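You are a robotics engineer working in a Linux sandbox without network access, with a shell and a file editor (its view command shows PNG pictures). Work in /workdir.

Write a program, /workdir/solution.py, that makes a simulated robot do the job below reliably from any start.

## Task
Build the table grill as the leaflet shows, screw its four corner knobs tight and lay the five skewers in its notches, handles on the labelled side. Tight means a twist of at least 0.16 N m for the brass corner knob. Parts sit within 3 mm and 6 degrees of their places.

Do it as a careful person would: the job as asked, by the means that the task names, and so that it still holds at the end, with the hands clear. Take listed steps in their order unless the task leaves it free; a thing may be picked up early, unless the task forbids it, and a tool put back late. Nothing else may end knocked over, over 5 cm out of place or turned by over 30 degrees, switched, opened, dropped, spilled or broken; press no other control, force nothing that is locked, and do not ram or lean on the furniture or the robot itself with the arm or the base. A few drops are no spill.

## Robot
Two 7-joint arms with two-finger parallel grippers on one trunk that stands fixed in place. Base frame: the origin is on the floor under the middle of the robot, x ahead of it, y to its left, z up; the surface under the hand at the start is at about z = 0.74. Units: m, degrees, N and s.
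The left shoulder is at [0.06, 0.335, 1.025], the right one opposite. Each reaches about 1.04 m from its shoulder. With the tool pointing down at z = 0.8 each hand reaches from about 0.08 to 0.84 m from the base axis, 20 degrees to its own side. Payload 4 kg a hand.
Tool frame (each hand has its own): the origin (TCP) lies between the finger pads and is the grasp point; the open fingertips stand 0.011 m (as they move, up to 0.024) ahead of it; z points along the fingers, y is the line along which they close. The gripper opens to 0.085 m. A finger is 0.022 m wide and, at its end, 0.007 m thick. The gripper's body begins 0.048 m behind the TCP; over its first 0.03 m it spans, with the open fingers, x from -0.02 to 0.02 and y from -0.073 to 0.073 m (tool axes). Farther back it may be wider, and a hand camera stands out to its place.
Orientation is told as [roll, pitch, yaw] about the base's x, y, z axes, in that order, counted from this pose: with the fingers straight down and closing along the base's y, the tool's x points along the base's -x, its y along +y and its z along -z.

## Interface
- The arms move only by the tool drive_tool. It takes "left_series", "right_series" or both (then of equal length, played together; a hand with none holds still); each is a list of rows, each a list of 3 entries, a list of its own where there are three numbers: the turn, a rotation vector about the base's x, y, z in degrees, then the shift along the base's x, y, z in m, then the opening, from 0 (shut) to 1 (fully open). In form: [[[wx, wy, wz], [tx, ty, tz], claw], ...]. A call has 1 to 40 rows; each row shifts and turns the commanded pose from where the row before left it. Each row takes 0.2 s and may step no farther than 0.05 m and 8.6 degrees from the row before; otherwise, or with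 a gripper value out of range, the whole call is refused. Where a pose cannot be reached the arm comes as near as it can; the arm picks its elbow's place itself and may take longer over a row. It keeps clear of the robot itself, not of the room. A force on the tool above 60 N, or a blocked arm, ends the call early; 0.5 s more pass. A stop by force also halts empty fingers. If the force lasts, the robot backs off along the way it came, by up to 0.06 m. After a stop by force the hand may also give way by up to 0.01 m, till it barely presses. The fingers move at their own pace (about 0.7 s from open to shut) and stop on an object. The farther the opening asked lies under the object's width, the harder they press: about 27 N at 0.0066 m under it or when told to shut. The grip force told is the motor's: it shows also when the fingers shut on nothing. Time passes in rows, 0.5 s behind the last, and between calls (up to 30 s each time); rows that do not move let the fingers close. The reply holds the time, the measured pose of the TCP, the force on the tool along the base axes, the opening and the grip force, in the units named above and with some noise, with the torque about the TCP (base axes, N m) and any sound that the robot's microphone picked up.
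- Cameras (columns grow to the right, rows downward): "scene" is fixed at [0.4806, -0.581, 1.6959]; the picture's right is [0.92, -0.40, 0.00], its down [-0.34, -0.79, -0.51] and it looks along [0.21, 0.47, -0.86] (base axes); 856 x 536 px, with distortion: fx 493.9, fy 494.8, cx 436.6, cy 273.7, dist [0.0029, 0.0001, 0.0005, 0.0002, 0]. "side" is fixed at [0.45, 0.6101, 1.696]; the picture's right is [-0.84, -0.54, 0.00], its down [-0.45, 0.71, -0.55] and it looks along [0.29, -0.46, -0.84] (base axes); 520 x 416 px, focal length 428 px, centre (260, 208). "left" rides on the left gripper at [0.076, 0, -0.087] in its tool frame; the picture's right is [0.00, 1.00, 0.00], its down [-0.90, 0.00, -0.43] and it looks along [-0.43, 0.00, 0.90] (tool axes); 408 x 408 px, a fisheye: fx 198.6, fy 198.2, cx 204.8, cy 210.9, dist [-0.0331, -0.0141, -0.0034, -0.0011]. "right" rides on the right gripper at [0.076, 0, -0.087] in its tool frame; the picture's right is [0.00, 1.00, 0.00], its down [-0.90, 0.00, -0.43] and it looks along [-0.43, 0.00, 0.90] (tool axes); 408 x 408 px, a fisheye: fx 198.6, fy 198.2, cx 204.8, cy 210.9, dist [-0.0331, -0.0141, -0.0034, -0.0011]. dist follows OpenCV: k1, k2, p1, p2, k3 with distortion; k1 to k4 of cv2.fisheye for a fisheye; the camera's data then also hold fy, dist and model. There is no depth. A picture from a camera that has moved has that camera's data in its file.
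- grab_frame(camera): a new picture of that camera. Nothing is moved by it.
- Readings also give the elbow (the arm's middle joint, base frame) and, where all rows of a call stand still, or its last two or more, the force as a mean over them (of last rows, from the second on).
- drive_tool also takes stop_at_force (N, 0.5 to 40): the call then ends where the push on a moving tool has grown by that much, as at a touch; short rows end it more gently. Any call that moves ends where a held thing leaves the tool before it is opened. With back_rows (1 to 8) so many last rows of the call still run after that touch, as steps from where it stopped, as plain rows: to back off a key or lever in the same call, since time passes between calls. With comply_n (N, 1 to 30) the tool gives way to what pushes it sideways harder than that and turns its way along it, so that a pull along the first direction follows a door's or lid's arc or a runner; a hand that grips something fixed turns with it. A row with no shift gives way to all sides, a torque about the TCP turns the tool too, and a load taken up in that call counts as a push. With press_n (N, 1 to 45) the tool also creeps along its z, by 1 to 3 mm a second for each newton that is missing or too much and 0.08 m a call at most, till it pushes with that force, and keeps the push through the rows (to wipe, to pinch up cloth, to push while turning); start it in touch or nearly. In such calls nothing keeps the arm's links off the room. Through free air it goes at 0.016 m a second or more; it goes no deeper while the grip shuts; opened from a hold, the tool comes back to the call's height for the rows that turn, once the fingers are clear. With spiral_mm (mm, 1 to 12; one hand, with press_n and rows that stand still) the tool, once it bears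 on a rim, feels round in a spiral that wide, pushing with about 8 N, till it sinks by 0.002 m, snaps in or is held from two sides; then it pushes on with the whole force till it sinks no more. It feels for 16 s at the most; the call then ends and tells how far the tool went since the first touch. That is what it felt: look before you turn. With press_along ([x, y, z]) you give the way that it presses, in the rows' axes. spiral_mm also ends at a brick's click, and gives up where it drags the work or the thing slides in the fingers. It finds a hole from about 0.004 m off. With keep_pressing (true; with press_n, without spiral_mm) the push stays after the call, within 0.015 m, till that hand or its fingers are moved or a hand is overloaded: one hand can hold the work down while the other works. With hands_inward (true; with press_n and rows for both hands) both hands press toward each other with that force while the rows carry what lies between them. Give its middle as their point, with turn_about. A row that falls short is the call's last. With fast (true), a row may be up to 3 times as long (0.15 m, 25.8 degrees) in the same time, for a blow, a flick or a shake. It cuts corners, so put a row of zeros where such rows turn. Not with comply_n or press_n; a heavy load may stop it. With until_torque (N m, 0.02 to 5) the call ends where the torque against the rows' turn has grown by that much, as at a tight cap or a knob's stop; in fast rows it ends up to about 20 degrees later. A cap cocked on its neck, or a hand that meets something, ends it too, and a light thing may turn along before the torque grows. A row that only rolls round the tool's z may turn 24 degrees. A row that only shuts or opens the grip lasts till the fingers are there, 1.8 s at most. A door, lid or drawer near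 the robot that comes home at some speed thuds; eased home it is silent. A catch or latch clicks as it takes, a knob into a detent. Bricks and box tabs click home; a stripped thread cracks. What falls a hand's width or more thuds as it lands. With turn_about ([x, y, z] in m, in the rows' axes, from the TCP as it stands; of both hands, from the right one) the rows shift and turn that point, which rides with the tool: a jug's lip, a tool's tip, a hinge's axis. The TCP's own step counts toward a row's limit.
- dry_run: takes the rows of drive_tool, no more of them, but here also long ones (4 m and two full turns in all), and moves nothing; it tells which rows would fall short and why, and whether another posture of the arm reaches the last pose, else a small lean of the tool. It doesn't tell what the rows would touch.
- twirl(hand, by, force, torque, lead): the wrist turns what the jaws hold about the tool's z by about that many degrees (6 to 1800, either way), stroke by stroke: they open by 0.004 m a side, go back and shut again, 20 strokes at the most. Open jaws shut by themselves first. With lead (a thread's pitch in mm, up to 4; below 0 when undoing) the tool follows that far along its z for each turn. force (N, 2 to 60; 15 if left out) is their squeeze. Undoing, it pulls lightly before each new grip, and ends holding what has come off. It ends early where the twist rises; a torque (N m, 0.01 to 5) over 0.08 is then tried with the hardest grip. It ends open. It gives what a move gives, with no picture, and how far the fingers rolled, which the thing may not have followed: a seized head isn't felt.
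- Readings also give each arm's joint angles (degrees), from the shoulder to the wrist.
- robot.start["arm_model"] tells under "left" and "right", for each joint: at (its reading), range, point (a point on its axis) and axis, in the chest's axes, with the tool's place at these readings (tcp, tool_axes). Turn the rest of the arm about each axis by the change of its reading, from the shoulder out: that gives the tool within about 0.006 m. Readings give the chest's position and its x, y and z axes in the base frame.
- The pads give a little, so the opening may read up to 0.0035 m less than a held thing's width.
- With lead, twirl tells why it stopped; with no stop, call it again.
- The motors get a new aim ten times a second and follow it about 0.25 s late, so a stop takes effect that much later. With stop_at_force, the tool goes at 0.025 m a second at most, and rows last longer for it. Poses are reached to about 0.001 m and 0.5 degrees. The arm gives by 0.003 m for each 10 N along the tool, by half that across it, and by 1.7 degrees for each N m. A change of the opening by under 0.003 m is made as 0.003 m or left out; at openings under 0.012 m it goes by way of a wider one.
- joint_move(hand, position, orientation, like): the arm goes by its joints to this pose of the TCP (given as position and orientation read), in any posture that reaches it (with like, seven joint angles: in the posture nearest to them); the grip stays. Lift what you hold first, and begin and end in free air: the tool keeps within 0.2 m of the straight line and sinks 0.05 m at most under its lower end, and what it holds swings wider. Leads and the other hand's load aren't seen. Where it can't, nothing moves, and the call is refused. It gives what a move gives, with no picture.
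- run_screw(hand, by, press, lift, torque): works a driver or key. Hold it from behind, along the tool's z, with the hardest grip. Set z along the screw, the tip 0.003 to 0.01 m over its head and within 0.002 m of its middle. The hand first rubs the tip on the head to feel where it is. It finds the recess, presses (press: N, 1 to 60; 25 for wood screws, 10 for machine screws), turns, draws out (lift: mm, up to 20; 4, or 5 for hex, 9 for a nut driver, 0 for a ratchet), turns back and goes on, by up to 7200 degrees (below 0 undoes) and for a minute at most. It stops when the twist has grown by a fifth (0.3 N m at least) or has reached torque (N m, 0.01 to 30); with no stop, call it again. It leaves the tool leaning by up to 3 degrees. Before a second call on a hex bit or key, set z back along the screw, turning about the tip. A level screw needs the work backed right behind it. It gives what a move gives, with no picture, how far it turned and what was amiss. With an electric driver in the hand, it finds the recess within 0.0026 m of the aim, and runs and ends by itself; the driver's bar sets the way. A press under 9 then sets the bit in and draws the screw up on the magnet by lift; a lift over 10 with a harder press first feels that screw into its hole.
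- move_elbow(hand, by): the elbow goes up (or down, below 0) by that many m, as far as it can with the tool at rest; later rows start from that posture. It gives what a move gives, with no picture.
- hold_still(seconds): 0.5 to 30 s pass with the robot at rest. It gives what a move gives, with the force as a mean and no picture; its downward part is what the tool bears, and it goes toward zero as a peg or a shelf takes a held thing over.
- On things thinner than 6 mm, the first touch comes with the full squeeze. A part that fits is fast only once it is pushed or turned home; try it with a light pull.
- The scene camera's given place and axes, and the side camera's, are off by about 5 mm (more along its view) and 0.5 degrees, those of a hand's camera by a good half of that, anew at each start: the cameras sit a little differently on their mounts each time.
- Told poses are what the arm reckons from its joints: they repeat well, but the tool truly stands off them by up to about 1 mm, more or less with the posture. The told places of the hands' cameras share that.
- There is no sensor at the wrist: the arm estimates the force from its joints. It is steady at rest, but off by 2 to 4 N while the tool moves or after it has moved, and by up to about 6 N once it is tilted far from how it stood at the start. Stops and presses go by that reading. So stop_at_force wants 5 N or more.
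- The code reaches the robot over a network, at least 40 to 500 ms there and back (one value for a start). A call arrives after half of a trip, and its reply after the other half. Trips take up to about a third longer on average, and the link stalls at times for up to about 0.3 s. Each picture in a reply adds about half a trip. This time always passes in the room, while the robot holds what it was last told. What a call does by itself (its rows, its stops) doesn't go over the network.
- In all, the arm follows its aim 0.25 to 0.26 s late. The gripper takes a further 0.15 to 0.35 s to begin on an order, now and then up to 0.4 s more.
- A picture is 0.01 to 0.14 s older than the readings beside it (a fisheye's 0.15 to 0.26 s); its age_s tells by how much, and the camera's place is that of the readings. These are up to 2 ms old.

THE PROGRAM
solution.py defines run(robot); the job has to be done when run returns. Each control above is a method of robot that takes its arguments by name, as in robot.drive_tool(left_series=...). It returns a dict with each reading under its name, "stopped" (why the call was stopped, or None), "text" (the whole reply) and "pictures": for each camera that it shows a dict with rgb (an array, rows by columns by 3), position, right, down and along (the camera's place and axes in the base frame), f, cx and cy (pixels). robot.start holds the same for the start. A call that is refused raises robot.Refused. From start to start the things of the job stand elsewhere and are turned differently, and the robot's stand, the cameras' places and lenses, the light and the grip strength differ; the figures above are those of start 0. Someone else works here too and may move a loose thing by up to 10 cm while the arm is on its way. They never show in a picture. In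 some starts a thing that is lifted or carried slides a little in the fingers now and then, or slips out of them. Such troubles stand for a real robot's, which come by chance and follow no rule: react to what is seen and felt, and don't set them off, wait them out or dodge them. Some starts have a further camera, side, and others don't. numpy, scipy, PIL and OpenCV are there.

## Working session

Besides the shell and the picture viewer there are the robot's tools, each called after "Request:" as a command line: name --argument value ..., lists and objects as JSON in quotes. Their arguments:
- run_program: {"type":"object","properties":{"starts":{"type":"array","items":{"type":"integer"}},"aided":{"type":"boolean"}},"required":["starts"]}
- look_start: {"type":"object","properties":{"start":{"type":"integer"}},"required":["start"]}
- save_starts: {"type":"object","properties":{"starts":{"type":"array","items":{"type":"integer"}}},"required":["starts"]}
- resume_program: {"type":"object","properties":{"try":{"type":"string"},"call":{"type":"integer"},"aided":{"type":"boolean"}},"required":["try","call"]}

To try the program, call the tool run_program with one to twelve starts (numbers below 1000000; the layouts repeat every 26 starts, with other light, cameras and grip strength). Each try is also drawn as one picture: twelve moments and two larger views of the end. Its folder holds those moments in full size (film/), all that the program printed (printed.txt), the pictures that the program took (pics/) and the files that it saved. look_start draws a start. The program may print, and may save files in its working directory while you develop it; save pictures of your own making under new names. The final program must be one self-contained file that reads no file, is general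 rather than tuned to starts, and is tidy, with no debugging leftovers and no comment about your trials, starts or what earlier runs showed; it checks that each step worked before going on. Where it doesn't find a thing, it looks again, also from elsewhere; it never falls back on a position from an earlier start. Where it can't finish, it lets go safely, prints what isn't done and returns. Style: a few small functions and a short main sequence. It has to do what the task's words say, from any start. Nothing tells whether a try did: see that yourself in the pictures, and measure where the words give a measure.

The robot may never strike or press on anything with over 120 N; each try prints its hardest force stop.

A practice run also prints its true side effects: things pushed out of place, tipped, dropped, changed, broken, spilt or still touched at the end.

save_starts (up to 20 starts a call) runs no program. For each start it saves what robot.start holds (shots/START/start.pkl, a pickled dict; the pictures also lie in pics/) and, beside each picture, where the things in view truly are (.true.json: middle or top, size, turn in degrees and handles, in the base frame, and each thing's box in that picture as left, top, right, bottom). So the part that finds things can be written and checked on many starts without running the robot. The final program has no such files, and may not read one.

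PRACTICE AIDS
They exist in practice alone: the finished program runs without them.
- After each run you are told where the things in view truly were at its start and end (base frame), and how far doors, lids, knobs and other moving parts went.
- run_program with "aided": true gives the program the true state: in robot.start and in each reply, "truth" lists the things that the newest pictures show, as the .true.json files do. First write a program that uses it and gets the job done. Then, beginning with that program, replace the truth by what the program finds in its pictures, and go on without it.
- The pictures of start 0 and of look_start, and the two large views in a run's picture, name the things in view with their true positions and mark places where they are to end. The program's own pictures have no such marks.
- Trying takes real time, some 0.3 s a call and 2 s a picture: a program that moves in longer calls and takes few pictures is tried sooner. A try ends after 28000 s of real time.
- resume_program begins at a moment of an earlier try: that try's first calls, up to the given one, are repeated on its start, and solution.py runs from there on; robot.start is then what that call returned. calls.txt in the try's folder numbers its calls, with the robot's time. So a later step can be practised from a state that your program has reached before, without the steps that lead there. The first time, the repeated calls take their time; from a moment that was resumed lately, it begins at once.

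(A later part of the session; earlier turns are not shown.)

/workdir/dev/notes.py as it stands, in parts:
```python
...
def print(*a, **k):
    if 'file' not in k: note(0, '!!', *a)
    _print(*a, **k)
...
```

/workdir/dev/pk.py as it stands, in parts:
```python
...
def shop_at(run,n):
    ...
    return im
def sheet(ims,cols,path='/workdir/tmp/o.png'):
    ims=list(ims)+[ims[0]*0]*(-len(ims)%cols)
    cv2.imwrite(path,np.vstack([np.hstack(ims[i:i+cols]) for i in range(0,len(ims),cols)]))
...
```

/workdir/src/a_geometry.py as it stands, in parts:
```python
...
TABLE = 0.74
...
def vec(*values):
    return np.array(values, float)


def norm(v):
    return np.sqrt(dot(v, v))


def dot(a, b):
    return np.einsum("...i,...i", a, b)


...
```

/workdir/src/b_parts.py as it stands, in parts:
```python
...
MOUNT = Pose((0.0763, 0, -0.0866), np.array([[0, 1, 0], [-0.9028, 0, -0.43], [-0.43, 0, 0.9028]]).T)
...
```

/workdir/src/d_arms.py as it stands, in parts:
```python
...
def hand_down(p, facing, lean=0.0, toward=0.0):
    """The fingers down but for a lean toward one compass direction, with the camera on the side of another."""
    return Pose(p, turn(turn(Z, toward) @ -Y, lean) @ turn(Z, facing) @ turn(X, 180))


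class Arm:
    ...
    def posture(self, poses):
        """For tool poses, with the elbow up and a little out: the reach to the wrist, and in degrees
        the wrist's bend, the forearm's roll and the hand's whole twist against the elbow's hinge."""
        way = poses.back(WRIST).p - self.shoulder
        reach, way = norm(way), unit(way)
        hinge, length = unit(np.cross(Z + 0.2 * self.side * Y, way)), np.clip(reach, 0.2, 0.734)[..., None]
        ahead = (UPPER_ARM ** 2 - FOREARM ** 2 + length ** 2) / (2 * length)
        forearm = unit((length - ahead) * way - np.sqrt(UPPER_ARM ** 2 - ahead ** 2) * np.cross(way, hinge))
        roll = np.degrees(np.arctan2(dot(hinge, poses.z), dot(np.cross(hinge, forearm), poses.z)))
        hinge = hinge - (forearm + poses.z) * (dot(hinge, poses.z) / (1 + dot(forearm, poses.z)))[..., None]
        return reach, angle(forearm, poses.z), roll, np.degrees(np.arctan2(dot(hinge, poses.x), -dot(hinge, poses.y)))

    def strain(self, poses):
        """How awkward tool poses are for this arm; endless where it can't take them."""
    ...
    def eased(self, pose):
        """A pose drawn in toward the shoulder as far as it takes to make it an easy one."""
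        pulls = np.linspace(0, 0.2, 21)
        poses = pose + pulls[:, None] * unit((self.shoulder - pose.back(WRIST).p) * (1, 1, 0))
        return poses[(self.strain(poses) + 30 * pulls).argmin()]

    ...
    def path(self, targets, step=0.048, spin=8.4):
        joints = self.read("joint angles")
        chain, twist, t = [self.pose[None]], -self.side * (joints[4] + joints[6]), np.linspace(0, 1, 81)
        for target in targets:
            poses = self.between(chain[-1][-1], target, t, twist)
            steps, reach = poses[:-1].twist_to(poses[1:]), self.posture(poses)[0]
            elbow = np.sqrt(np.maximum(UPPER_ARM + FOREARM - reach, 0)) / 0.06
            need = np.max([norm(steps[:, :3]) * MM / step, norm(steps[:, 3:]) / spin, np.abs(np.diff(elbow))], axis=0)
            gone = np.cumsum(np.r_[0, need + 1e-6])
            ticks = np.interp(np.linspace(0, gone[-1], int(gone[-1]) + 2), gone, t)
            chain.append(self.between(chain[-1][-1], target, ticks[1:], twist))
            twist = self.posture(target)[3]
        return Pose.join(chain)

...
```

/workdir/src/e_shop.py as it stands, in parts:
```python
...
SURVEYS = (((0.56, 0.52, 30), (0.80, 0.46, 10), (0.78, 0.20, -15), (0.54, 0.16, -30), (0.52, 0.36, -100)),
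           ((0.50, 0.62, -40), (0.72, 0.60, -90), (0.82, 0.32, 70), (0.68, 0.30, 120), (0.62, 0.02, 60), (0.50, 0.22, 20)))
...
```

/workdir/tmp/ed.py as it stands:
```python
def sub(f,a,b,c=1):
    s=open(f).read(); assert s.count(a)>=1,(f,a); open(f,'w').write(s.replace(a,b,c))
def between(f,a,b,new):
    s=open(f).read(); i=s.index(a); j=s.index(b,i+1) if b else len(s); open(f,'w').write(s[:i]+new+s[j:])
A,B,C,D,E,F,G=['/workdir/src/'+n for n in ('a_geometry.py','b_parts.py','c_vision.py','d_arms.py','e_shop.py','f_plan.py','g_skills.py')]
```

```bash
cd /workdir; python3 - <<'EOF'
import sys; sys.path.insert(0,'/workdir/tmp')
from ed import *
sub(D,"np.degrees(np.arctan2(dot(hinge, poses.x), -dot(hinge, poses.y)))","np.degrees(np.arctan2(-dot(hinge, poses.x), -dot(hinge, poses.y)))")
sub(D,"-self.side * (joints[4] + joints[6])","self.side * (joints[4] + joints[6])")
EOF
cat > tmp/a2.py <<'EOF'
import sys; sys.path.insert(0,'/workdir/dev')
import pk; from pk import *
s=shop_at('018_start4',20); arm=s.arms[0]
for facing,lean,toward in ((-120,35,-40),(-125,30,-100),(-125,25,-90),(-130,15,-60),(-70,35,-80),(-70,25,-60),(-70,40,-90),(-20,25,-20),(-20,50,-20),(-10,30,10),(30,35,30),(20,40,30),(30,25,20),(60,25,20),(60,30,40),(70,20,0)):
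    out=[]
    for px,py in ((0.705,0),(0.705,0.135),(0.705,-0.135),(0.755,0),(0.755,-0.065)):
        tool = hand_down(0 * X, arm.side * facing, lean, arm.side * toward)
        tool += vec(px,py,TABLE) + 0.05 * Z - tool @ MOUNT @ vec(0, -0.035, 0.248)
        t0=tool + Z * max(TABLE + 0.175 - tool.p[2], 0); t=arm.eased(t0); out.append('%.1f/%d'%(arm.strain(t),norm(t.p-t0.p)*1000))
        if py==0 and px==0.705: cam=(t@MOUNT).p-vec(px,py,TABLE); po=np.array(arm.posture(t))
    print(facing,lean,toward,out,cam*1000,po)
for st in SURVEYS:
  for x,y,facing in st:
    tool = hand_down(0 * X, arm.side * facing, 25, arm.side * np.clip(facing, -40, 40)); t0=tool + (vec(x, arm.side * y, 1.06) - (tool @ MOUNT).p); t=arm.eased(t0)
    print(x,y,facing,'%.1f/%d'%(arm.strain(t),norm(t.p-t0.p)*1000),np.array(arm.posture(t)))
print(arm.strain(arm.home),np.array(arm.posture(arm.home)))
EOF
python3 tmp/a2.py
```

```text
-120 35 -40 ['inf/0', 'inf/0', '2.8/0', '2.9/0', '2.4/0'] [-144.3   24.6  253.5] [ 0.5 16.1 -2.6 99.3]
-125 30 -100 ['0.4/9', '0.6/0', '0.4/39', '0.4/59', '0.4/69'] [-30.6  66.7 290.9] [  0.7  83.8 -19.   96.5]
-125 25 -90 ['0.1/0', '0.2/0', '0.4/19', '0.4/29', '0.5/39'] [-43.   45.3 292.5] [  0.7  75.  -13.7  99.6]
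-130 15 -60 ['0.1/0', '0.1/0', '0.3/19', '0.5/0', '0.4/29'] [-79.6  -3.2 287.4] [  0.7  67.    1.6 107.3]
-70 35 -80 ['0.0/0', '0.0/0', '0.1/0', '0.0/0', '0.1/0'] [ -0.5  77.6 289. ] [  0.6  56.4 -26.5  48.1]
-70 25 -60 ['0.1/0', '0.1/0', '0.1/0', '0.0/0', '0.0/0'] [-28.3  22.9 297.8] [ 0.6 47.6 -7.7 48.1]
-70 40 -90 ['0.0/0', '0.0/0', '0.1/0', '0.4/0', '0.3/9'] [ 25.7  99.6 287.4] [  0.7  69.4 -30.7  44.9]
-20 25 -20 ['0.3/0', '0.8/0', '0.1/0', '0.2/0', '0.1/0'] [-31.   11.3 298.3] [ 0.6 38.9 23.1 -3.5]
-20 50 -20 ['1.5/0', '1.8/0', '1.2/0', '2.7/0', '2.4/0'] [-126.7   46.1  289.1] [  0.4  27.  135.6  -6.9]
-10 30 10 ['0.1/0', '0.3/0', '0.1/0', '0.1/0', '0.0/0'] [-53.1 -35.4 292.2] [  0.6  51.   42.5 -14.9]
30 35 30 ['0.0/0', '0.1/0', '0.0/89', '0.0/0', '0.3/19'] [-65.5 -37.8 289.7] [  0.6  68.9  45.4 -51.5]
20 40 30 ['0.0/0', '0.0/0', '0.0/99', '0.0/0', '0.1/19'] [-77.5 -59.8 289.6] [  0.6  69.2  50.9 -42.2]
30 25 20 ['0.0/0', '0.1/0', '0.6/19', '0.0/0', '0.4/9'] [-36.4   0.6 297.8] [  0.6  64.   34.2 -51.8]
60 25 20 ['0.1/0', '0.1/0', '0.3/29', '0.1/0', '0.4/9'] [-62.4  28.6 290.9] [  0.6  64.1  34.1 -81.8]
60 30 40 ['0.2/0', '0.1/0', '0.2/109', '0.5/19', '0.4/69'] [-61.2 -17.9 292.2] [  0.7  82.   38.  -75.5]
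70 20 0 ['0.1/0', '0.1/0', '0.4/0', '0.1/0', '0.2/0'] [-57.6  70.5 283.3] [  0.6  57.1  24.9 -92.6]
0.56 0.52 30 0.7/0 [ 0.4 32.6 36.2 -9.2]
0.8 0.46 10 0.1/0 [ 0.6 47.4 16.5  5.9]
0.78 0.2 -15 0.2/0 [ 0.6 44.9 13.2  9.9]
0.54 0.16 -30 1.5/0 [ 0.4 26.5 13.6 13.4]
0.52 0.36 -100 0.3/0 [  0.5  45.7 -13.9 111.8]
0.5 0.62 -40 0.0/0 [  0.5  62.1 -19.7  77.6]
0.72 0.6 -90 0.5/39 [  0.7  81.7 -14.  108.5]
0.82 0.32 70 0.3/9 [  0.7  74.6  32.2 -57. ]
0.68 0.3 120 0.4/0 [   0.7   68.3   34.5 -113.8]
0.62 0.02 60 0.1/0 [  0.7  79.   33.5 -79.5]
0.5 0.22 20 0.2/0 [  0.4  43.9  45.1 -42. ]
0.028479282233368864 [ 0.5 76.6 11.5 16.4]
```

```bash
cd /workdir && ls && wc -l src/*.py dev/*.py && cat build.sh && cat src/a_geometry.py src/b_parts.py
```

```text
build.sh
dev
pics
runs
shots
solution.py
src
start0
tmp
   190 src/a_geometry.py
   333 src/b_parts.py
   320 src/c_vision.py
   189 src/d_arms.py
   205 src/e_shop.py
    81 src/f_plan.py
   279 src/g_skills.py
    49 dev/base.py
    23 dev/data.py
    36 dev/e1.py
    25 dev/e10.py
    24 dev/e11.py
    55 dev/e2.py
    22 dev/e3.py
    35 dev/e4.py
    19 dev/e5.py
    31 dev/e6.py
    22 dev/e7.py
    33 dev/e8.py
    22 dev/e9.py
    21 dev/hand.py
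   161 dev/motion.py
    36 dev/notes.py
    43 dev/offline.py
    49 dev/pk.py
    63 dev/vw.py
     6 dev/vw2.py
    30 dev/x.py
  2402 total
#!/bin/bash
# ./build.sh dev [flags]  |  ./build.sh final
cd /workdir
if [ "$1" = final ]; then cat src/[a-z]_*.py | grep -v '#dev$' > solution.py
else (cat src/[a-z]_*.py dev/notes.py; echo "TWIRL=range(4)"; shift; for a in "$@"; do echo "$a"; done) > solution.py; fi
python3 -c "import ast;ast.parse(open('solution.py').read())"; python3 -m pyflakes solution.py 2>/dev/null | head
"""Builds the table grill: grates, long walls, end walls, corner knobs, skewers.

The hand cameras find every part by fitting its model to their pictures. A planner picks the hand and the grasp,
with a regrasp on the table or a hand-over where one grasp won't do. Every step is checked and redone if need be.
Lengths are in metres and angles in degrees, except in the part drawings, which are in millimetres.
"""
import collections
import functools
import itertools

import cv2
import numpy as np
from scipy.ndimage import map_coordinates
from scipy.spatial.transform import Rotation

cv2.setNumThreads(1)
X, Y, Z = np.eye(3)
MM = 0.001
TABLE = 0.74
PLUS_MINUS = (1, -1)


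class Trouble(Exception):
    """A step did not work out; the job goes on from a fresh look."""


class Stuck(Trouble):
    """An arm did not get where it was sent."""


class Slip(Trouble):
    """A part is no longer in the hand."""


class Gone(Trouble):
    """A thing is not where it was last seen."""

    def __str__(self):
        return f"the {self.args[0].kind.name} is not where it was"


# ---------------------------------------------------------------- geometry

def vec(*values):
    return np.array(values, float)


def norm(v):
    return np.sqrt(dot(v, v))


def dot(a, b):
    return np.einsum("...i,...i", a, b)


def unit(v):
    return v / (norm(v)[..., None] + 1e-12)


def sin(degrees):
    return np.sin(np.radians(degrees))


def cos(degrees):
    return np.cos(np.radians(degrees))


def angle(a, b):
    return np.degrees(np.arctan2(norm(np.cross(a, b)), dot(a, b)))


def turn(axis, degrees=1.0):
    spin = np.asarray(axis, float) * np.radians(degrees)[..., None]
    return Rotation.from_rotvec(spin.reshape(-1, 3)).as_matrix().reshape(spin.shape + (3,))


def rotvec(R):
    return Rotation.from_matrix(R).as_rotvec(degrees=True)


def grid(*axes):
    return np.array(list(itertools.product(*axes)), float)


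class Pose:
    """A rigid frame with origin p and rotation R, or an array of such frames."""

    def __init__(self, p=(0, 0, 0), R=np.eye(3)):
        p, R = np.asarray(p, float), np.asarray(R, float)
        shape = np.broadcast_shapes(p.shape[:-1], R.shape[:-2])
        self.p, self.R = np.broadcast_to(p, shape + (3,)), np.broadcast_to(R, shape + (3, 3))
        self.x, self.y, self.z = np.moveaxis(self.R, -1, 0)

    @staticmethod
    def join(poses):
        return Pose(np.vstack([a.p.reshape(-1, 3) for a in poses]), np.vstack([a.R.reshape(-1, 3, 3) for a in poses]))

    def __len__(self):
        return len(self.p)

    def __getitem__(self, index):
        return Pose(self.p[index], self.R[index])

    def __matmul__(self, other):
        if isinstance(other, Pose):
            return Pose(self.p + (self.R @ other.p[..., None])[..., 0], self.R @ other.R)
        other = np.asarray(other)
        return other @ np.swapaxes(self.R, -1, -2) + (self.p if other.ndim == 1 else self.p[..., None, :])

    def __iter__(self):
        return (self[i] for i in range(len(self)))

    def __add__(self, shift):
        return Pose(self.p + shift, self.R)

    def inv(self):
        back = np.linalg.inv(self.R)
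        return Pose(-(back @ self.p[..., None])[..., 0], back)

    def back(self, distance):
        return self + self.z * -np.asarray(distance)[..., None]

    def nudged(self, twist):
        """Shifted and turned along its own axes by a vector of three millimetres and three degrees."""
        return self @ Pose(twist[..., :3] * MM, turn(twist[..., 3:]))

    def twist_to(self, other):
        step = self.inv() @ other
        return np.concatenate([step.p / MM, rotvec(step.R)], axis=-1)


def twists_about(frame):
    """The unit twists along a frame's axes, as twists along the axes in which the frame is given."""
    return Pose().twist_to(frame.nudged(0.01 * np.eye(6)) @ frame.inv()) * 100


def spun(axis, degrees, about=(0, 0, 0)):
    return Pose(about) @ Pose(R=turn(axis, degrees)) @ Pose(-np.asarray(about))


class Solids:
    """Boxes, given by their frames and half sizes, and rounded off by a radius; a ball is a box of no size."""

    def __init__(self, frames, half, radius=0.0):
        self.frames, self.half, self.radius = frames, half, np.broadcast_to(radius, len(half))

    @staticmethod
    def drawn(ranges):
        """From rows of x, y and z ranges in millimetres."""
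        ranges = np.array(ranges, float) * MM
        return Solids(Pose(ranges.mean(2)), np.ptp(ranges, axis=2) / 2)

    @staticmethod
    def of_balls(balls):
        return Solids(Pose(balls[:, :3]), 0 * balls[:, :3], balls[:, 3])

    @staticmethod
    def join(groups):
        return Solids(Pose.join([g.frames for g in groups]), np.vstack([g.half for g in groups]),
                      np.concatenate([g.radius for g in groups]))

    def __getitem__(self, index):
        return Solids(self.frames[index], self.half[index], self.radius[index])

    def at(self, pose):
        return Solids(pose @ self.frames, self.half, self.radius)

    def local(self, points):
        return (np.reshape(points, (1, -1, 3)) - self.frames.p[:, None]) @ self.frames.R

    def distances(self, points):
        excess = np.abs(self.local(points)) - self.half[:, None]
        return norm(np.maximum(excess, 0)) + np.minimum(excess.max(-1), 0) - self.radius[:, None]

    def gaps(self, pose, balls):
        """The gap between each box nearby and a set of balls at a pose."""
        centres = pose @ balls[:, :3]
        near = self[self.distances(centres.mean(0))[:, 0] < norm(centres - centres.mean(0)).max() + 0.08]
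        return (near.distances(centres) - balls[:, 3]).min(1)

    def clearance(self, poses, balls):
        return np.array([self.gaps(pose, balls).min(initial=0.05) for pose in poses])

    def hide(self, points, eye):
        """Which points are out of sight from the eye."""
        start = self.local(points)
        way = self.local(eye) - start + 1e-12
        reach = (self.half + 0.8 * self.radius[:, None] - 1e-5)[:, None] / np.abs(way)
        enter, leave = (-start / way - reach).max(-1), (-start / way + reach).min(-1)
        return ((leave > np.maximum(enter, 0)) & (enter < 1)).any(0)


# ---------------------------------------------------------------- the hand

MOUNT = Pose((0.0763, 0, -0.0866), np.array([[0, 1, 0], [-0.9028, 0, -0.43], [-0.43, 0, 0.9028]]).T)
OPEN = 0.085
RELEASE = 0.012


def tip_reach(gap):
    """How far the fingertips stand ahead of the TCP at this opening."""
    return np.sqrt(0.0575 ** 2 - (gap / 2 - 0.0055) ** 2) - 0.033


@functools.lru_cache(None)
def hand_balls(gap):
    """Rows of x, y, z and radius in the tool frame that fill the fingers, the wrist and the camera."""
    g, tip = gap / 2, tip_reach(gap)
    bend = np.arctan2(tip + 0.033, g - 0.0055) - 0.992
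    knee = vec(0.0306 + 0.0317 * np.cos(bend), -0.0835 + 0.0317 * np.sin(bend))
    heel, joint, root = vec(g + 0.0257, tip - 0.051), vec(g + 0.0077, tip - 0.0445), vec(0.0132, -0.0775)
    finger = [(x, g + 0.004, tip - z, 0.004) for x in (-0.0075, 0, 0.0075) for z in (0.004, 0.010, 0.017)]
    finger += [(x, g + 0.007, tip - 0.028, 0.007) for x in (-0.005, 0.005)]
    finger += [(x, *(heel + t * (knee - heel)), 0.009) for x in (-0.006, 0.006) for t in (0, 0.33, 0.67, 1)]
    finger += [(x, *(joint + t * (root - joint)), 0.008) for x in (-0.012, 0, 0.012) for t in (0, 0.25, 0.5, 0.75)]
    finger += [(0, 0.035, -0.088, 0.018)]
    wrist = [(0, 0, -0.103, 0.038), (0, 0, -0.125, 0.04)] + [(0, 0, -z, 0.048) for z in np.arange(0.16, 0.33, 0.03)]
    camera = [(0.05, 0, -0.115, 0.016), (0.08, 0, -0.097, 0.022), (-0.045, 0, -0.11, 0.02)]
    camera += [(0.06, y, -0.16, 0.028) for y in (-0.025, 0, 0.025)]
    return np.array(finger + [(x, -y, z, r) for x, y, z, r in finger] + wrist + camera)


def tool_frame(p, z, y):
    return Pose(p, np.stack([np.cross(y, z), y, z], -1))


Grasp = collections.namedtuple("Grasp", "pick hold width opening cost")


def pinches(x, depth, width, leans, cost=0.0, frame=Pose(), play=0.018):
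    """Grasps from above that close along a frame's y, with the fingertips' lower corner at a height in millimetres."""
    grasps = []
    for lean, side, flip in grid(leans, PLUS_MINUS, PLUS_MINUS)[2 * (leans[0] == 0):]:
        z = vec(side * sin(lean), 0, -cos(lean))
        tip = vec(x + 6 * z[0], 0, depth + 11 * sin(lean)) * MM
        hold = frame @ tool_frame(tip - z * tip_reach(width), z, flip * Y)
        grasps.append(Grasp(hold, hold, width, width + play, cost + (lean / 35) ** 2))
    return grasps


def slanted_pinches(grasps, slants, depth=0.014):
    """The same for a plate's top edge with the fingers at a slant to the plate, which swings into line in them."""
    slanted = []
    for grasp, slant in itertools.product(grasps, slants):
        swing, room = spun(X, slant, 0.07 * Z), depth * np.tan(np.radians(slant))
        pick = swing @ grasp.hold + swing.y * -room / 2
        slanted.append(grasp._replace(pick=pick, opening=round(abs(room) + 0.016, 3), cost=grasp.cost + (slant / 50) ** 2))
    return slanted


# ---------------------------------------------------------------- the parts

# Red minus green, green minus blue and brightness, with the table as white: the mean and the spread of each.
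COLOURS = {
    "table": ((0.00, -0.01, 0.95), (0.025, 0.025, 0.17)),
    "steel": ((0.05, 0.07, 0.80), (0.025, 0.025, 0.30)),
    "iron": ((0.02, -0.01, 0.48), (0.030, 0.030, 0.17)),
    "red": ((0.58, 0.03, 0.50), (0.110, 0.045, 0.30)),
    "wood": ((0.22, 0.20, 0.80), (0.050, 0.050, 0.25)),
    "handle": ((0.18, 0.06, 0.50), (0.050, 0.040, 0.14)),
    "brass": ((0.16, 0.42, 0.90), (0.090, 0.085, 0.40)),
}
LAYER = {name: i for i, name in enumerate([*COLOURS, "brown", "not red", "dark", "along", "askew", "open"])}


def span(half, middle=0.0):
    return middle - half, middle + half


def box_patches(ranges, colour, step):
    """Rows of place, normal times area and colour layer that cover the faces of a box."""
    ranges, rows = np.array(ranges, float), []
    sizes = np.ptp(ranges, axis=1)
    ticks = [np.linspace(lo + 1, hi - 1, int(np.ceil((hi - lo) / step))) for lo, hi in ranges]
    for axis, side in itertools.product(range(3), (0, 1)):
        points = grid(*[ranges[i, side:side + 1] if i == axis else ticks[i] for i in range(3)])
        area = sizes.prod() / sizes[axis] / len(points) * (2 * side - 1) * np.eye(3)[axis]
        rows += [(*point, *area, LAYER[colour]) for point in points]
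    return rows


def turned_patches(profile, colour, frame=Pose(), count=12, weight=1.0):
    """The same for a profile of (radius, height) corners that is turned about a frame's z."""
    rows = []
    for (r0, z0), (r1, z1) in zip(profile, profile[1:]):
        rings = int(np.ceil(np.hypot(r1 - r0, z1 - z0) / 5))
        for i in range(rings):
            r, z = vec(r0, z0) + (i + 0.5) / rings * vec(r1 - r0, z1 - z0)
            area = vec(z1 - z0, 0, r0 - r1) * 2 * np.pi * r / rings / count * weight
            for R in turn(Z, (np.arange(count) + 0.4 * len(rows) / count) * 360 / count):
                rows.append((*(frame @ (R @ vec(r, 0, z))), *(frame.R @ R @ area), LAYER[colour]))
    return rows


def strokes(start, end, step):
    """Rows of place and direction times length along a line that shows in pictures."""
    start, end = vec(*start), vec(*end)
    count = int(np.ceil(norm(end - start) / step))
    return [(*(start + (i + 0.5) / count * (end - start)), *(end - start) / count) for i in range(count)]


def sharp_edges(solids, step):
    """Points on the outer edges of touching boxes, each with the normals of its two faces."""
    rows = []
    for middle, half in zip(solids.frames.p, solids.half):
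        for axis, s, t in itertools.product(np.eye(3), PLUS_MINUS, PLUS_MINUS):
            a, b = s * np.roll(axis, 1), t * np.roll(axis, 2)
            for along in np.linspace(-1, 1, int(2 * half @ axis / step) + 2)[1:-1]:
                rows.append((middle + half * (along * axis + a + b), a, b))
    points, a, b = np.moveaxis(np.array(rows), 1, 0)
    filled = sum(solids.distances(points + 1e-4 * (s * a + t * b)).min(0) < 0 for s, t in grid(PLUS_MINUS, PLUS_MINUS))
    return np.array(rows)[filled % 2 == 1]


def pan_drawing():
    boxes = [(span(61.25), span(120), (19.5, 21)), (span(61.25), span(2), (19.5, 40))]
    for s in PLUS_MINUS:
        boxes += [(span(3.25, 64.5 * s), span(133), (19.5, 40)), (span(67.75), span(6.5, 126.5 * s), (19.5, 40)),
                  (span(3.5, 57.8 * s), span(120), (19.5, 33.5))]
    for sx, sy in grid(PLUS_MINUS, PLUS_MINUS):
        boxes.append((span(4.45, 65 * sx), span(4.45, 130 * sy), (0, 110.5)))
        for lip in (-3, 3):
            boxes.append((span(1.45, 65 * sx + lip), span(3.2, 122.4 * sy), (40, 110.5)))
            boxes.append((span(3.2, 57.4 * sx), span(1.45, 130 * sy + lip), (40, 110.5)))
    return boxes


class Kind:
    """What is known of one sort of part. Its origin is the middle of its underside, z is up."""
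    name = ""
    boxes = ()
    edge_boxes = ()          # boxes whose edges give the precise pose
    channel = vec(1, 1, 1) / 3
    outline_only = False
    patches = ()
    marks = ()               # patches that tell the twins apart
    lines = ()
    line_width = 0.0         # what a millimetre of line is worth in square millimetres of colour
    colour = ""              # the colour to look for, and where it lies on the part
    spot = (0, 0, 0)
    spot_size = 20
    least_share, sure_share = 0.25, 0.5
    mimics = ()              # other colours that the cover may show
    cover = None             # balls that cover it in a picture
    homes = ()               # where it is kept, in the bench's frame
    loose = True
    heights = (0,)
    tilts = (0,)             # turns about x in which the part may lie
    yaws = range(0, 360, 15)
    spread = (8, 8, 8, 8, 8, 8)
    twins = Pose(R=[np.eye(3)])     # poses that look much alike
    same = Pose(R=[np.eye(3)])      # poses that are just as good
    grasps = ()
    seats = ()               # its places in the grill, in the pan's frame
    hover = 0.02             # how far above its place it is lined up
    rests = Pose(R=[np.eye(3)])     # how it may be put down on the table
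    slide = (3, 0.5, 3, 0.5, 3, 0.5)   # how far off it may sit in the fingers, in the tool's axes
    tolerance = (2.5, 2.5, 2.2, 3, 3, 3)   # how far off its seat it may seem, in its own axes
    watched = False          # whether the other hand's camera has to watch it being lined up

    def __init__(self):
        self.solids = Solids.drawn(self.boxes)
        if self.edge_boxes:
            self.edge_solids = Solids.drawn(self.edge_boxes)
            self.edges = sharp_edges(self.edge_solids, 0.004)
        self.patches, self.marks, lines = np.array(self.patches), np.array(self.marks), np.reshape(self.lines, (-1, 6))
        self.line_points, self.line_steps, self.spot = lines[:, :3] * MM, lines[:, 3:], vec(*self.spot) * MM
        areas = norm(self.patches[:, 3:6])
        self.mean_size = areas.sum() / 4 + 0.6 * self.line_width * norm(self.line_steps).sum()
        self.cover = MM * (np.c_[self.patches[:, :3], 0.7 * np.sqrt(areas) + 1] if self.cover is None else self.cover)
        self.corners = np.vstack([c + h * grid(*[PLUS_MINUS] * 3) for c, h in zip(self.solids.frames.p, self.solids.half)])
        self.spread, self.slide = vec(*self.spread), vec(*self.slide)
        self.landmarks = self.patches[np.linspace(0, len(self.patches) - 1, 12).astype(int), :3] * MM + MM * Z
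        self.hull = np.array([(*MM * vec(*row[:3]), 0.002) for box in self.boxes * self.loose for row in box_patches(box, "red", 16)])
        body = hand_balls(0.02)[hand_balls(0.02)[:, 2] < -0.05]
        self.grasps = [g for g in self.grasps if self.solids.gaps(g.hold, body).min(initial=1) > 0.003]
        if self.grasps:
            self.picks, self.holds = (Pose.join([g[i] for g in self.grasps]) for i in (0, 1))


class Pan(Kind):
    name = "pan"
    edge_boxes = pan_drawing()
    boxes = edge_boxes + [(span(3, 65 * s), span(3, 130 * t), (110, 122)) for s, t in grid(PLUS_MINUS, PLUS_MINUS)]
    patches = box_patches((span(68), span(133), (20, 38)), "steel", 20)
    lines = [row for x in (-67.7, -61.2, 61.2, 67.7) for row in strokes((x, -120, 40), (x, 120, 40), 20)] + [
        row for y in (-133, -120, 0, 120, 133) for row in strokes((-55, y, 40), (55, y, 40), 20)]
    line_width = 15
    colour, spot, spot_size, heights = "steel", (0, 0, 30), 110, (30,)
    mimics, cover = ("handle", "iron"), grid((-65, 65), (-130, 130), range(5, 115, 8), [8])
    yaws = range(-90, 90, 10)
    spread = (12, 12, 0, 0, 0, 5)


class Grate(Kind):
    name = "grate"
    fin = (span(19.5), span(6), (6, 28))
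    boxes = [fin, (span(60), span(57.5), (0, 6))]
    edge_boxes = [fin] + [(span(4.25, 55.75 * s), span(57.5), (0, 6)) for s in PLUS_MINUS] + [
        (span(52), span(3.8, 13.42 * i), (0, 6)) for i in range(-4, 5)]
    patches = box_patches(boxes[1], "iron", 12)
    lines = [row for y in np.arange(-57.5, 58, 11.5) for row in strokes((-50, y, 6), (50, y, 6), 20)] + [
        row for x in (-60, 60) for row in strokes((x, -57, 6), (x, 57, 6), 12)]
    line_width = 12
    colour, spot, spot_size, heights = "iron", (0, 0, 6), 90, (6, 40)
    yaws = range(0, 180, 10)
    spread = (8, 8, 5, 5, 5, 5)
    same = spun(Z, (0, 180))
    grasps = pinches(0, 9, 0.012, range(0, 51, 10)) + pinches(0, 9, 0.039, range(0, 41, 10), 1, spun(Z, 90))
    seats = [Pose((0, y, 0.0335)) for y in (-0.061, 0.061)]


def outline(half):
    corners = [(-half, 0, 0), (half, 0, 0), (half, 0, 70), (-half, 0, 70)]
    return [row for i in range(4) for row in strokes(corners[i - 1], corners[i], 10)]


class Wall(Kind):
    line_width = 10
    channel = vec(1, -1, 0)
    outline_only = True
    colour, spot, spot_size, heights = "red", (0, 0, 35), 40, (5, 20, 40, 75)
    twins = spun((X, X, Y, Z), (0, 180, 180, 180), (0, 0, 0.035))
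    spread = (10, 10, 10, 12, 6, 6)
    tolerance = (10, 2.5, 2.2, 3, 2, 2)
    hover, watched, slide = 0.097, True, (4, 0.3, 4, 0.3, 4, 0.3)


class LongWall(Wall):
    name = "long wall"
    boxes = [(span(124.5), span(1), (0, 70))]
    edge_boxes = [(span(124.5), span(1), (0, 62))] + [(span(17.5, x), span(1), (62, 70)) for x in (-66, -22, 22, 66)] + [
        (span(16, 108.5 * s), span(1), (62, 70)) for s in PLUS_MINUS]
    marks = [(x + shift, 1.1 * s, 66, 0, s, 0, LAYER[colour]) for x, s in grid(range(-88, 89, 44), PLUS_MINUS)
             for shift, colour in ((-11, "red"), (-1, "not red"), (1, "not red"), (11, "red"))]
    patches = box_patches(boxes[0], "red", 14)
    lines = outline(124.5)
    homes = [Pose((-0.035, y, 0.003)) for y in (0.21, 0.262)]
    tilts, yaws = range(-90, 91, 30), range(0, 180, 10)
    same = spun(Z, (0, 180))
    grasps = [g for x in (0, -22, 22) for g in pinches(x, 46, 0.002, range(0, 56, 11), abs(x) / 30)]
    grasps += slanted_pinches(pinches(0, 56, 0.002, range(0, 46, 15), 1), (-60, -40, -20, 20, 40, 60))
    seats = [Pose((x, 0, 0.04), turn(Z, 90)) for x in (0.065, -0.065)]


class EndWall(Wall):
    """Its handle is on the side of -y."""
    name = "end wall"
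    edge_boxes = [(span(59.5), span(1), (0, 70))]
    boxes = edge_boxes + [(span(34), span(6.5, -22), span(6.5, 48)), (span(34), (-22, -1), span(2, 48))]
    patches = box_patches(boxes[0], "red", 10)
    marks = turned_patches([(6, -29), (6, 29)], "brown", Pose((0, -22, 48), turn(Y, 90)), 8)
    lines = outline(59.5)
    homes = [Pose((-0.15, y, 0.003), turn(Z, -90)) for y in (-0.08, 0.08)]
    tilts, yaws = range(-90, 91, 22), range(0, 180, 10)
    grasps = [g for x in (0, -18, 18) for g in pinches(x, 55, 0.002, range(0, 46, 15), abs(x) / 20)]
    grasps = slanted_pinches(grasps, (-60, -45, -30, -15, 0, 20, 40, 60))
    seats = [Pose((0, -0.13, 0.04)), Pose((0, 0.13, 0.04), turn(Z, 180))]
    rests = spun(X, [58], -0.001 * Y) + 0.001 * Z


class Knob(Kind):
    name = "knob"
    boxes = [(span(12), span(12), (0, 23.5))]
    patches = turned_patches([(4, 0), (11, 0), (12, 8), (12, 21), (6, 23), (0, 23.5)], "brass", count=14)
    colour, spot, spot_size, heights = "brass", (0, 0, 12), 16, (12, 32, 55, 85, 122)
    yaws = (0,)
    spread = (4, 4, 4, 0, 0, 0)
    same = spun(Z, range(0, 360, 20))
    grasps = pinches(0, 5, 0.024, range(0, 33, 8), play=0.014)
    seats = [Pose((0.065 * sx, 0.13 * sy, 0.1165)) for sx, sy in grid(PLUS_MINUS, PLUS_MINUS)]
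    hover, slide, tolerance = 0.015, (2, 0.3, 0.3, 0, 0, 0), (2.5, 2.5, 2.5, 10, 10, 360)


class Skewer(Kind):
    """Its origin is on its axis, and x points to its tip."""
    name = "skewer"
    boxes = [((-121.5, -64), span(6.5), span(6.5)), ((-64, 121.5), span(3), span(1))]
    axis = spun(Y, 90)
    patches = turned_patches([(0, -121.5), (5, -121.5), (6.5, -117), (6.5, -71), (5, -67.5)], "handle", axis, 8)
    patches += turned_patches([(4, -67), (4, -64.5)], "brass", axis, 8)
    lines = [row for y in (-2.7, 2.7) for row in strokes((-60, y, 0), (110, y, 0), 8)]
    line_width = 3
    homes = [Pose((-0.005, -0.212 - 0.044 * i, 0.02)) for i in range(5)]
    colour, spot, spot_size, heights = "handle", (-95, 0, 0), 14, (7, 20, 50, 100)
    yaws = range(0, 360, 3)
    spread = (5, 2, 3, 0, 1.5, 1.5)
    same = spun(X, (0, 180))
    grasps = [g for x in (-82, -95, -108) for g in pinches(x, -4.5, 0.013, range(0, 37, 12), (-82 - x) / 40, play=0.014)]
    seats = [Pose((-0.0207, 0.044 * i, 0.1005)) for i in (2, 1, 0, -1, -2)]
    rests = spun(Y, [1.7]) + 0.0045 * Z
    watched, slide, tolerance = True, (2, 0.3, 1, 0, 2, 0.5), (2.2, 2.5, 2.5, 360, 2, 2)


class Bench(Kind):
    """The table with the stands, the racks and the skewer board that are fixed to it."""
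    name = "bench"
    wood = [(span(12, -150), span(40, 80 * s), (0, 19)) for s in PLUS_MINUS]
    wood += [(span(60, -35), span(12, y), (0, 19)) for y in (210, 262)] + [((-115, 105), (-405, -195), (0, 3))]
    wood += [(span(6, x), (-405, -195), (0, 18)) for x in (-50, 70)]
    boxes = [((-235, 465), span(610), (-50, 0))] + wood
    patches = [row for box in wood[:5] for row in box_patches(box, "wood", 14) if row[5] > 0]
    loose, colour, spread = False, "wood", (10, 10, 0, 0, 0, 1)


class Leaflet(Kind):
    """Its y runs up its face from the middle of its lower edge."""
    name = "leaflet"
    boxes = [(span(210), (0, 320), (-300, 0))]
    patches = [(x + u, y + v, 0, 0, 0, 500, LAYER["dark"]) for x, y in ((51, 62), (153, 68), (-153, 195), (51, 210))
               for u, v in grid((-25, 0, 25), (-9, 9))]
    lines = [row for y in (0, 143) for row in strokes((-210, y, 0), (210, y, 0), 15)] + [
        row for x in (-210, -102, 0, 102, 210) for row in strokes((x, 0, 0), (x, 143, 0), 15)]
    line_width = 15
    loose, colour = False, "dark"
    mimics, cover = ("handle", "iron", "red", "brass"), grid(range(-190, 191, 20), range(40, 280, 20), [0], [16])
    upright = Pose(R=turn(Z, -90) @ turn(X, 60))
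    spread = (10, 0, 8, 0, 3, 0)


PAN, GRATE, LONG_WALL, END_WALL, KNOB, SKEWER = Pan(), Grate(), LongWall(), EndWall(), Knob(), Skewer()
BENCH, LEAFLET = Bench(), Leaflet()
PARTS = (GRATE, LONG_WALL, END_WALL, KNOB, SKEWER)
```

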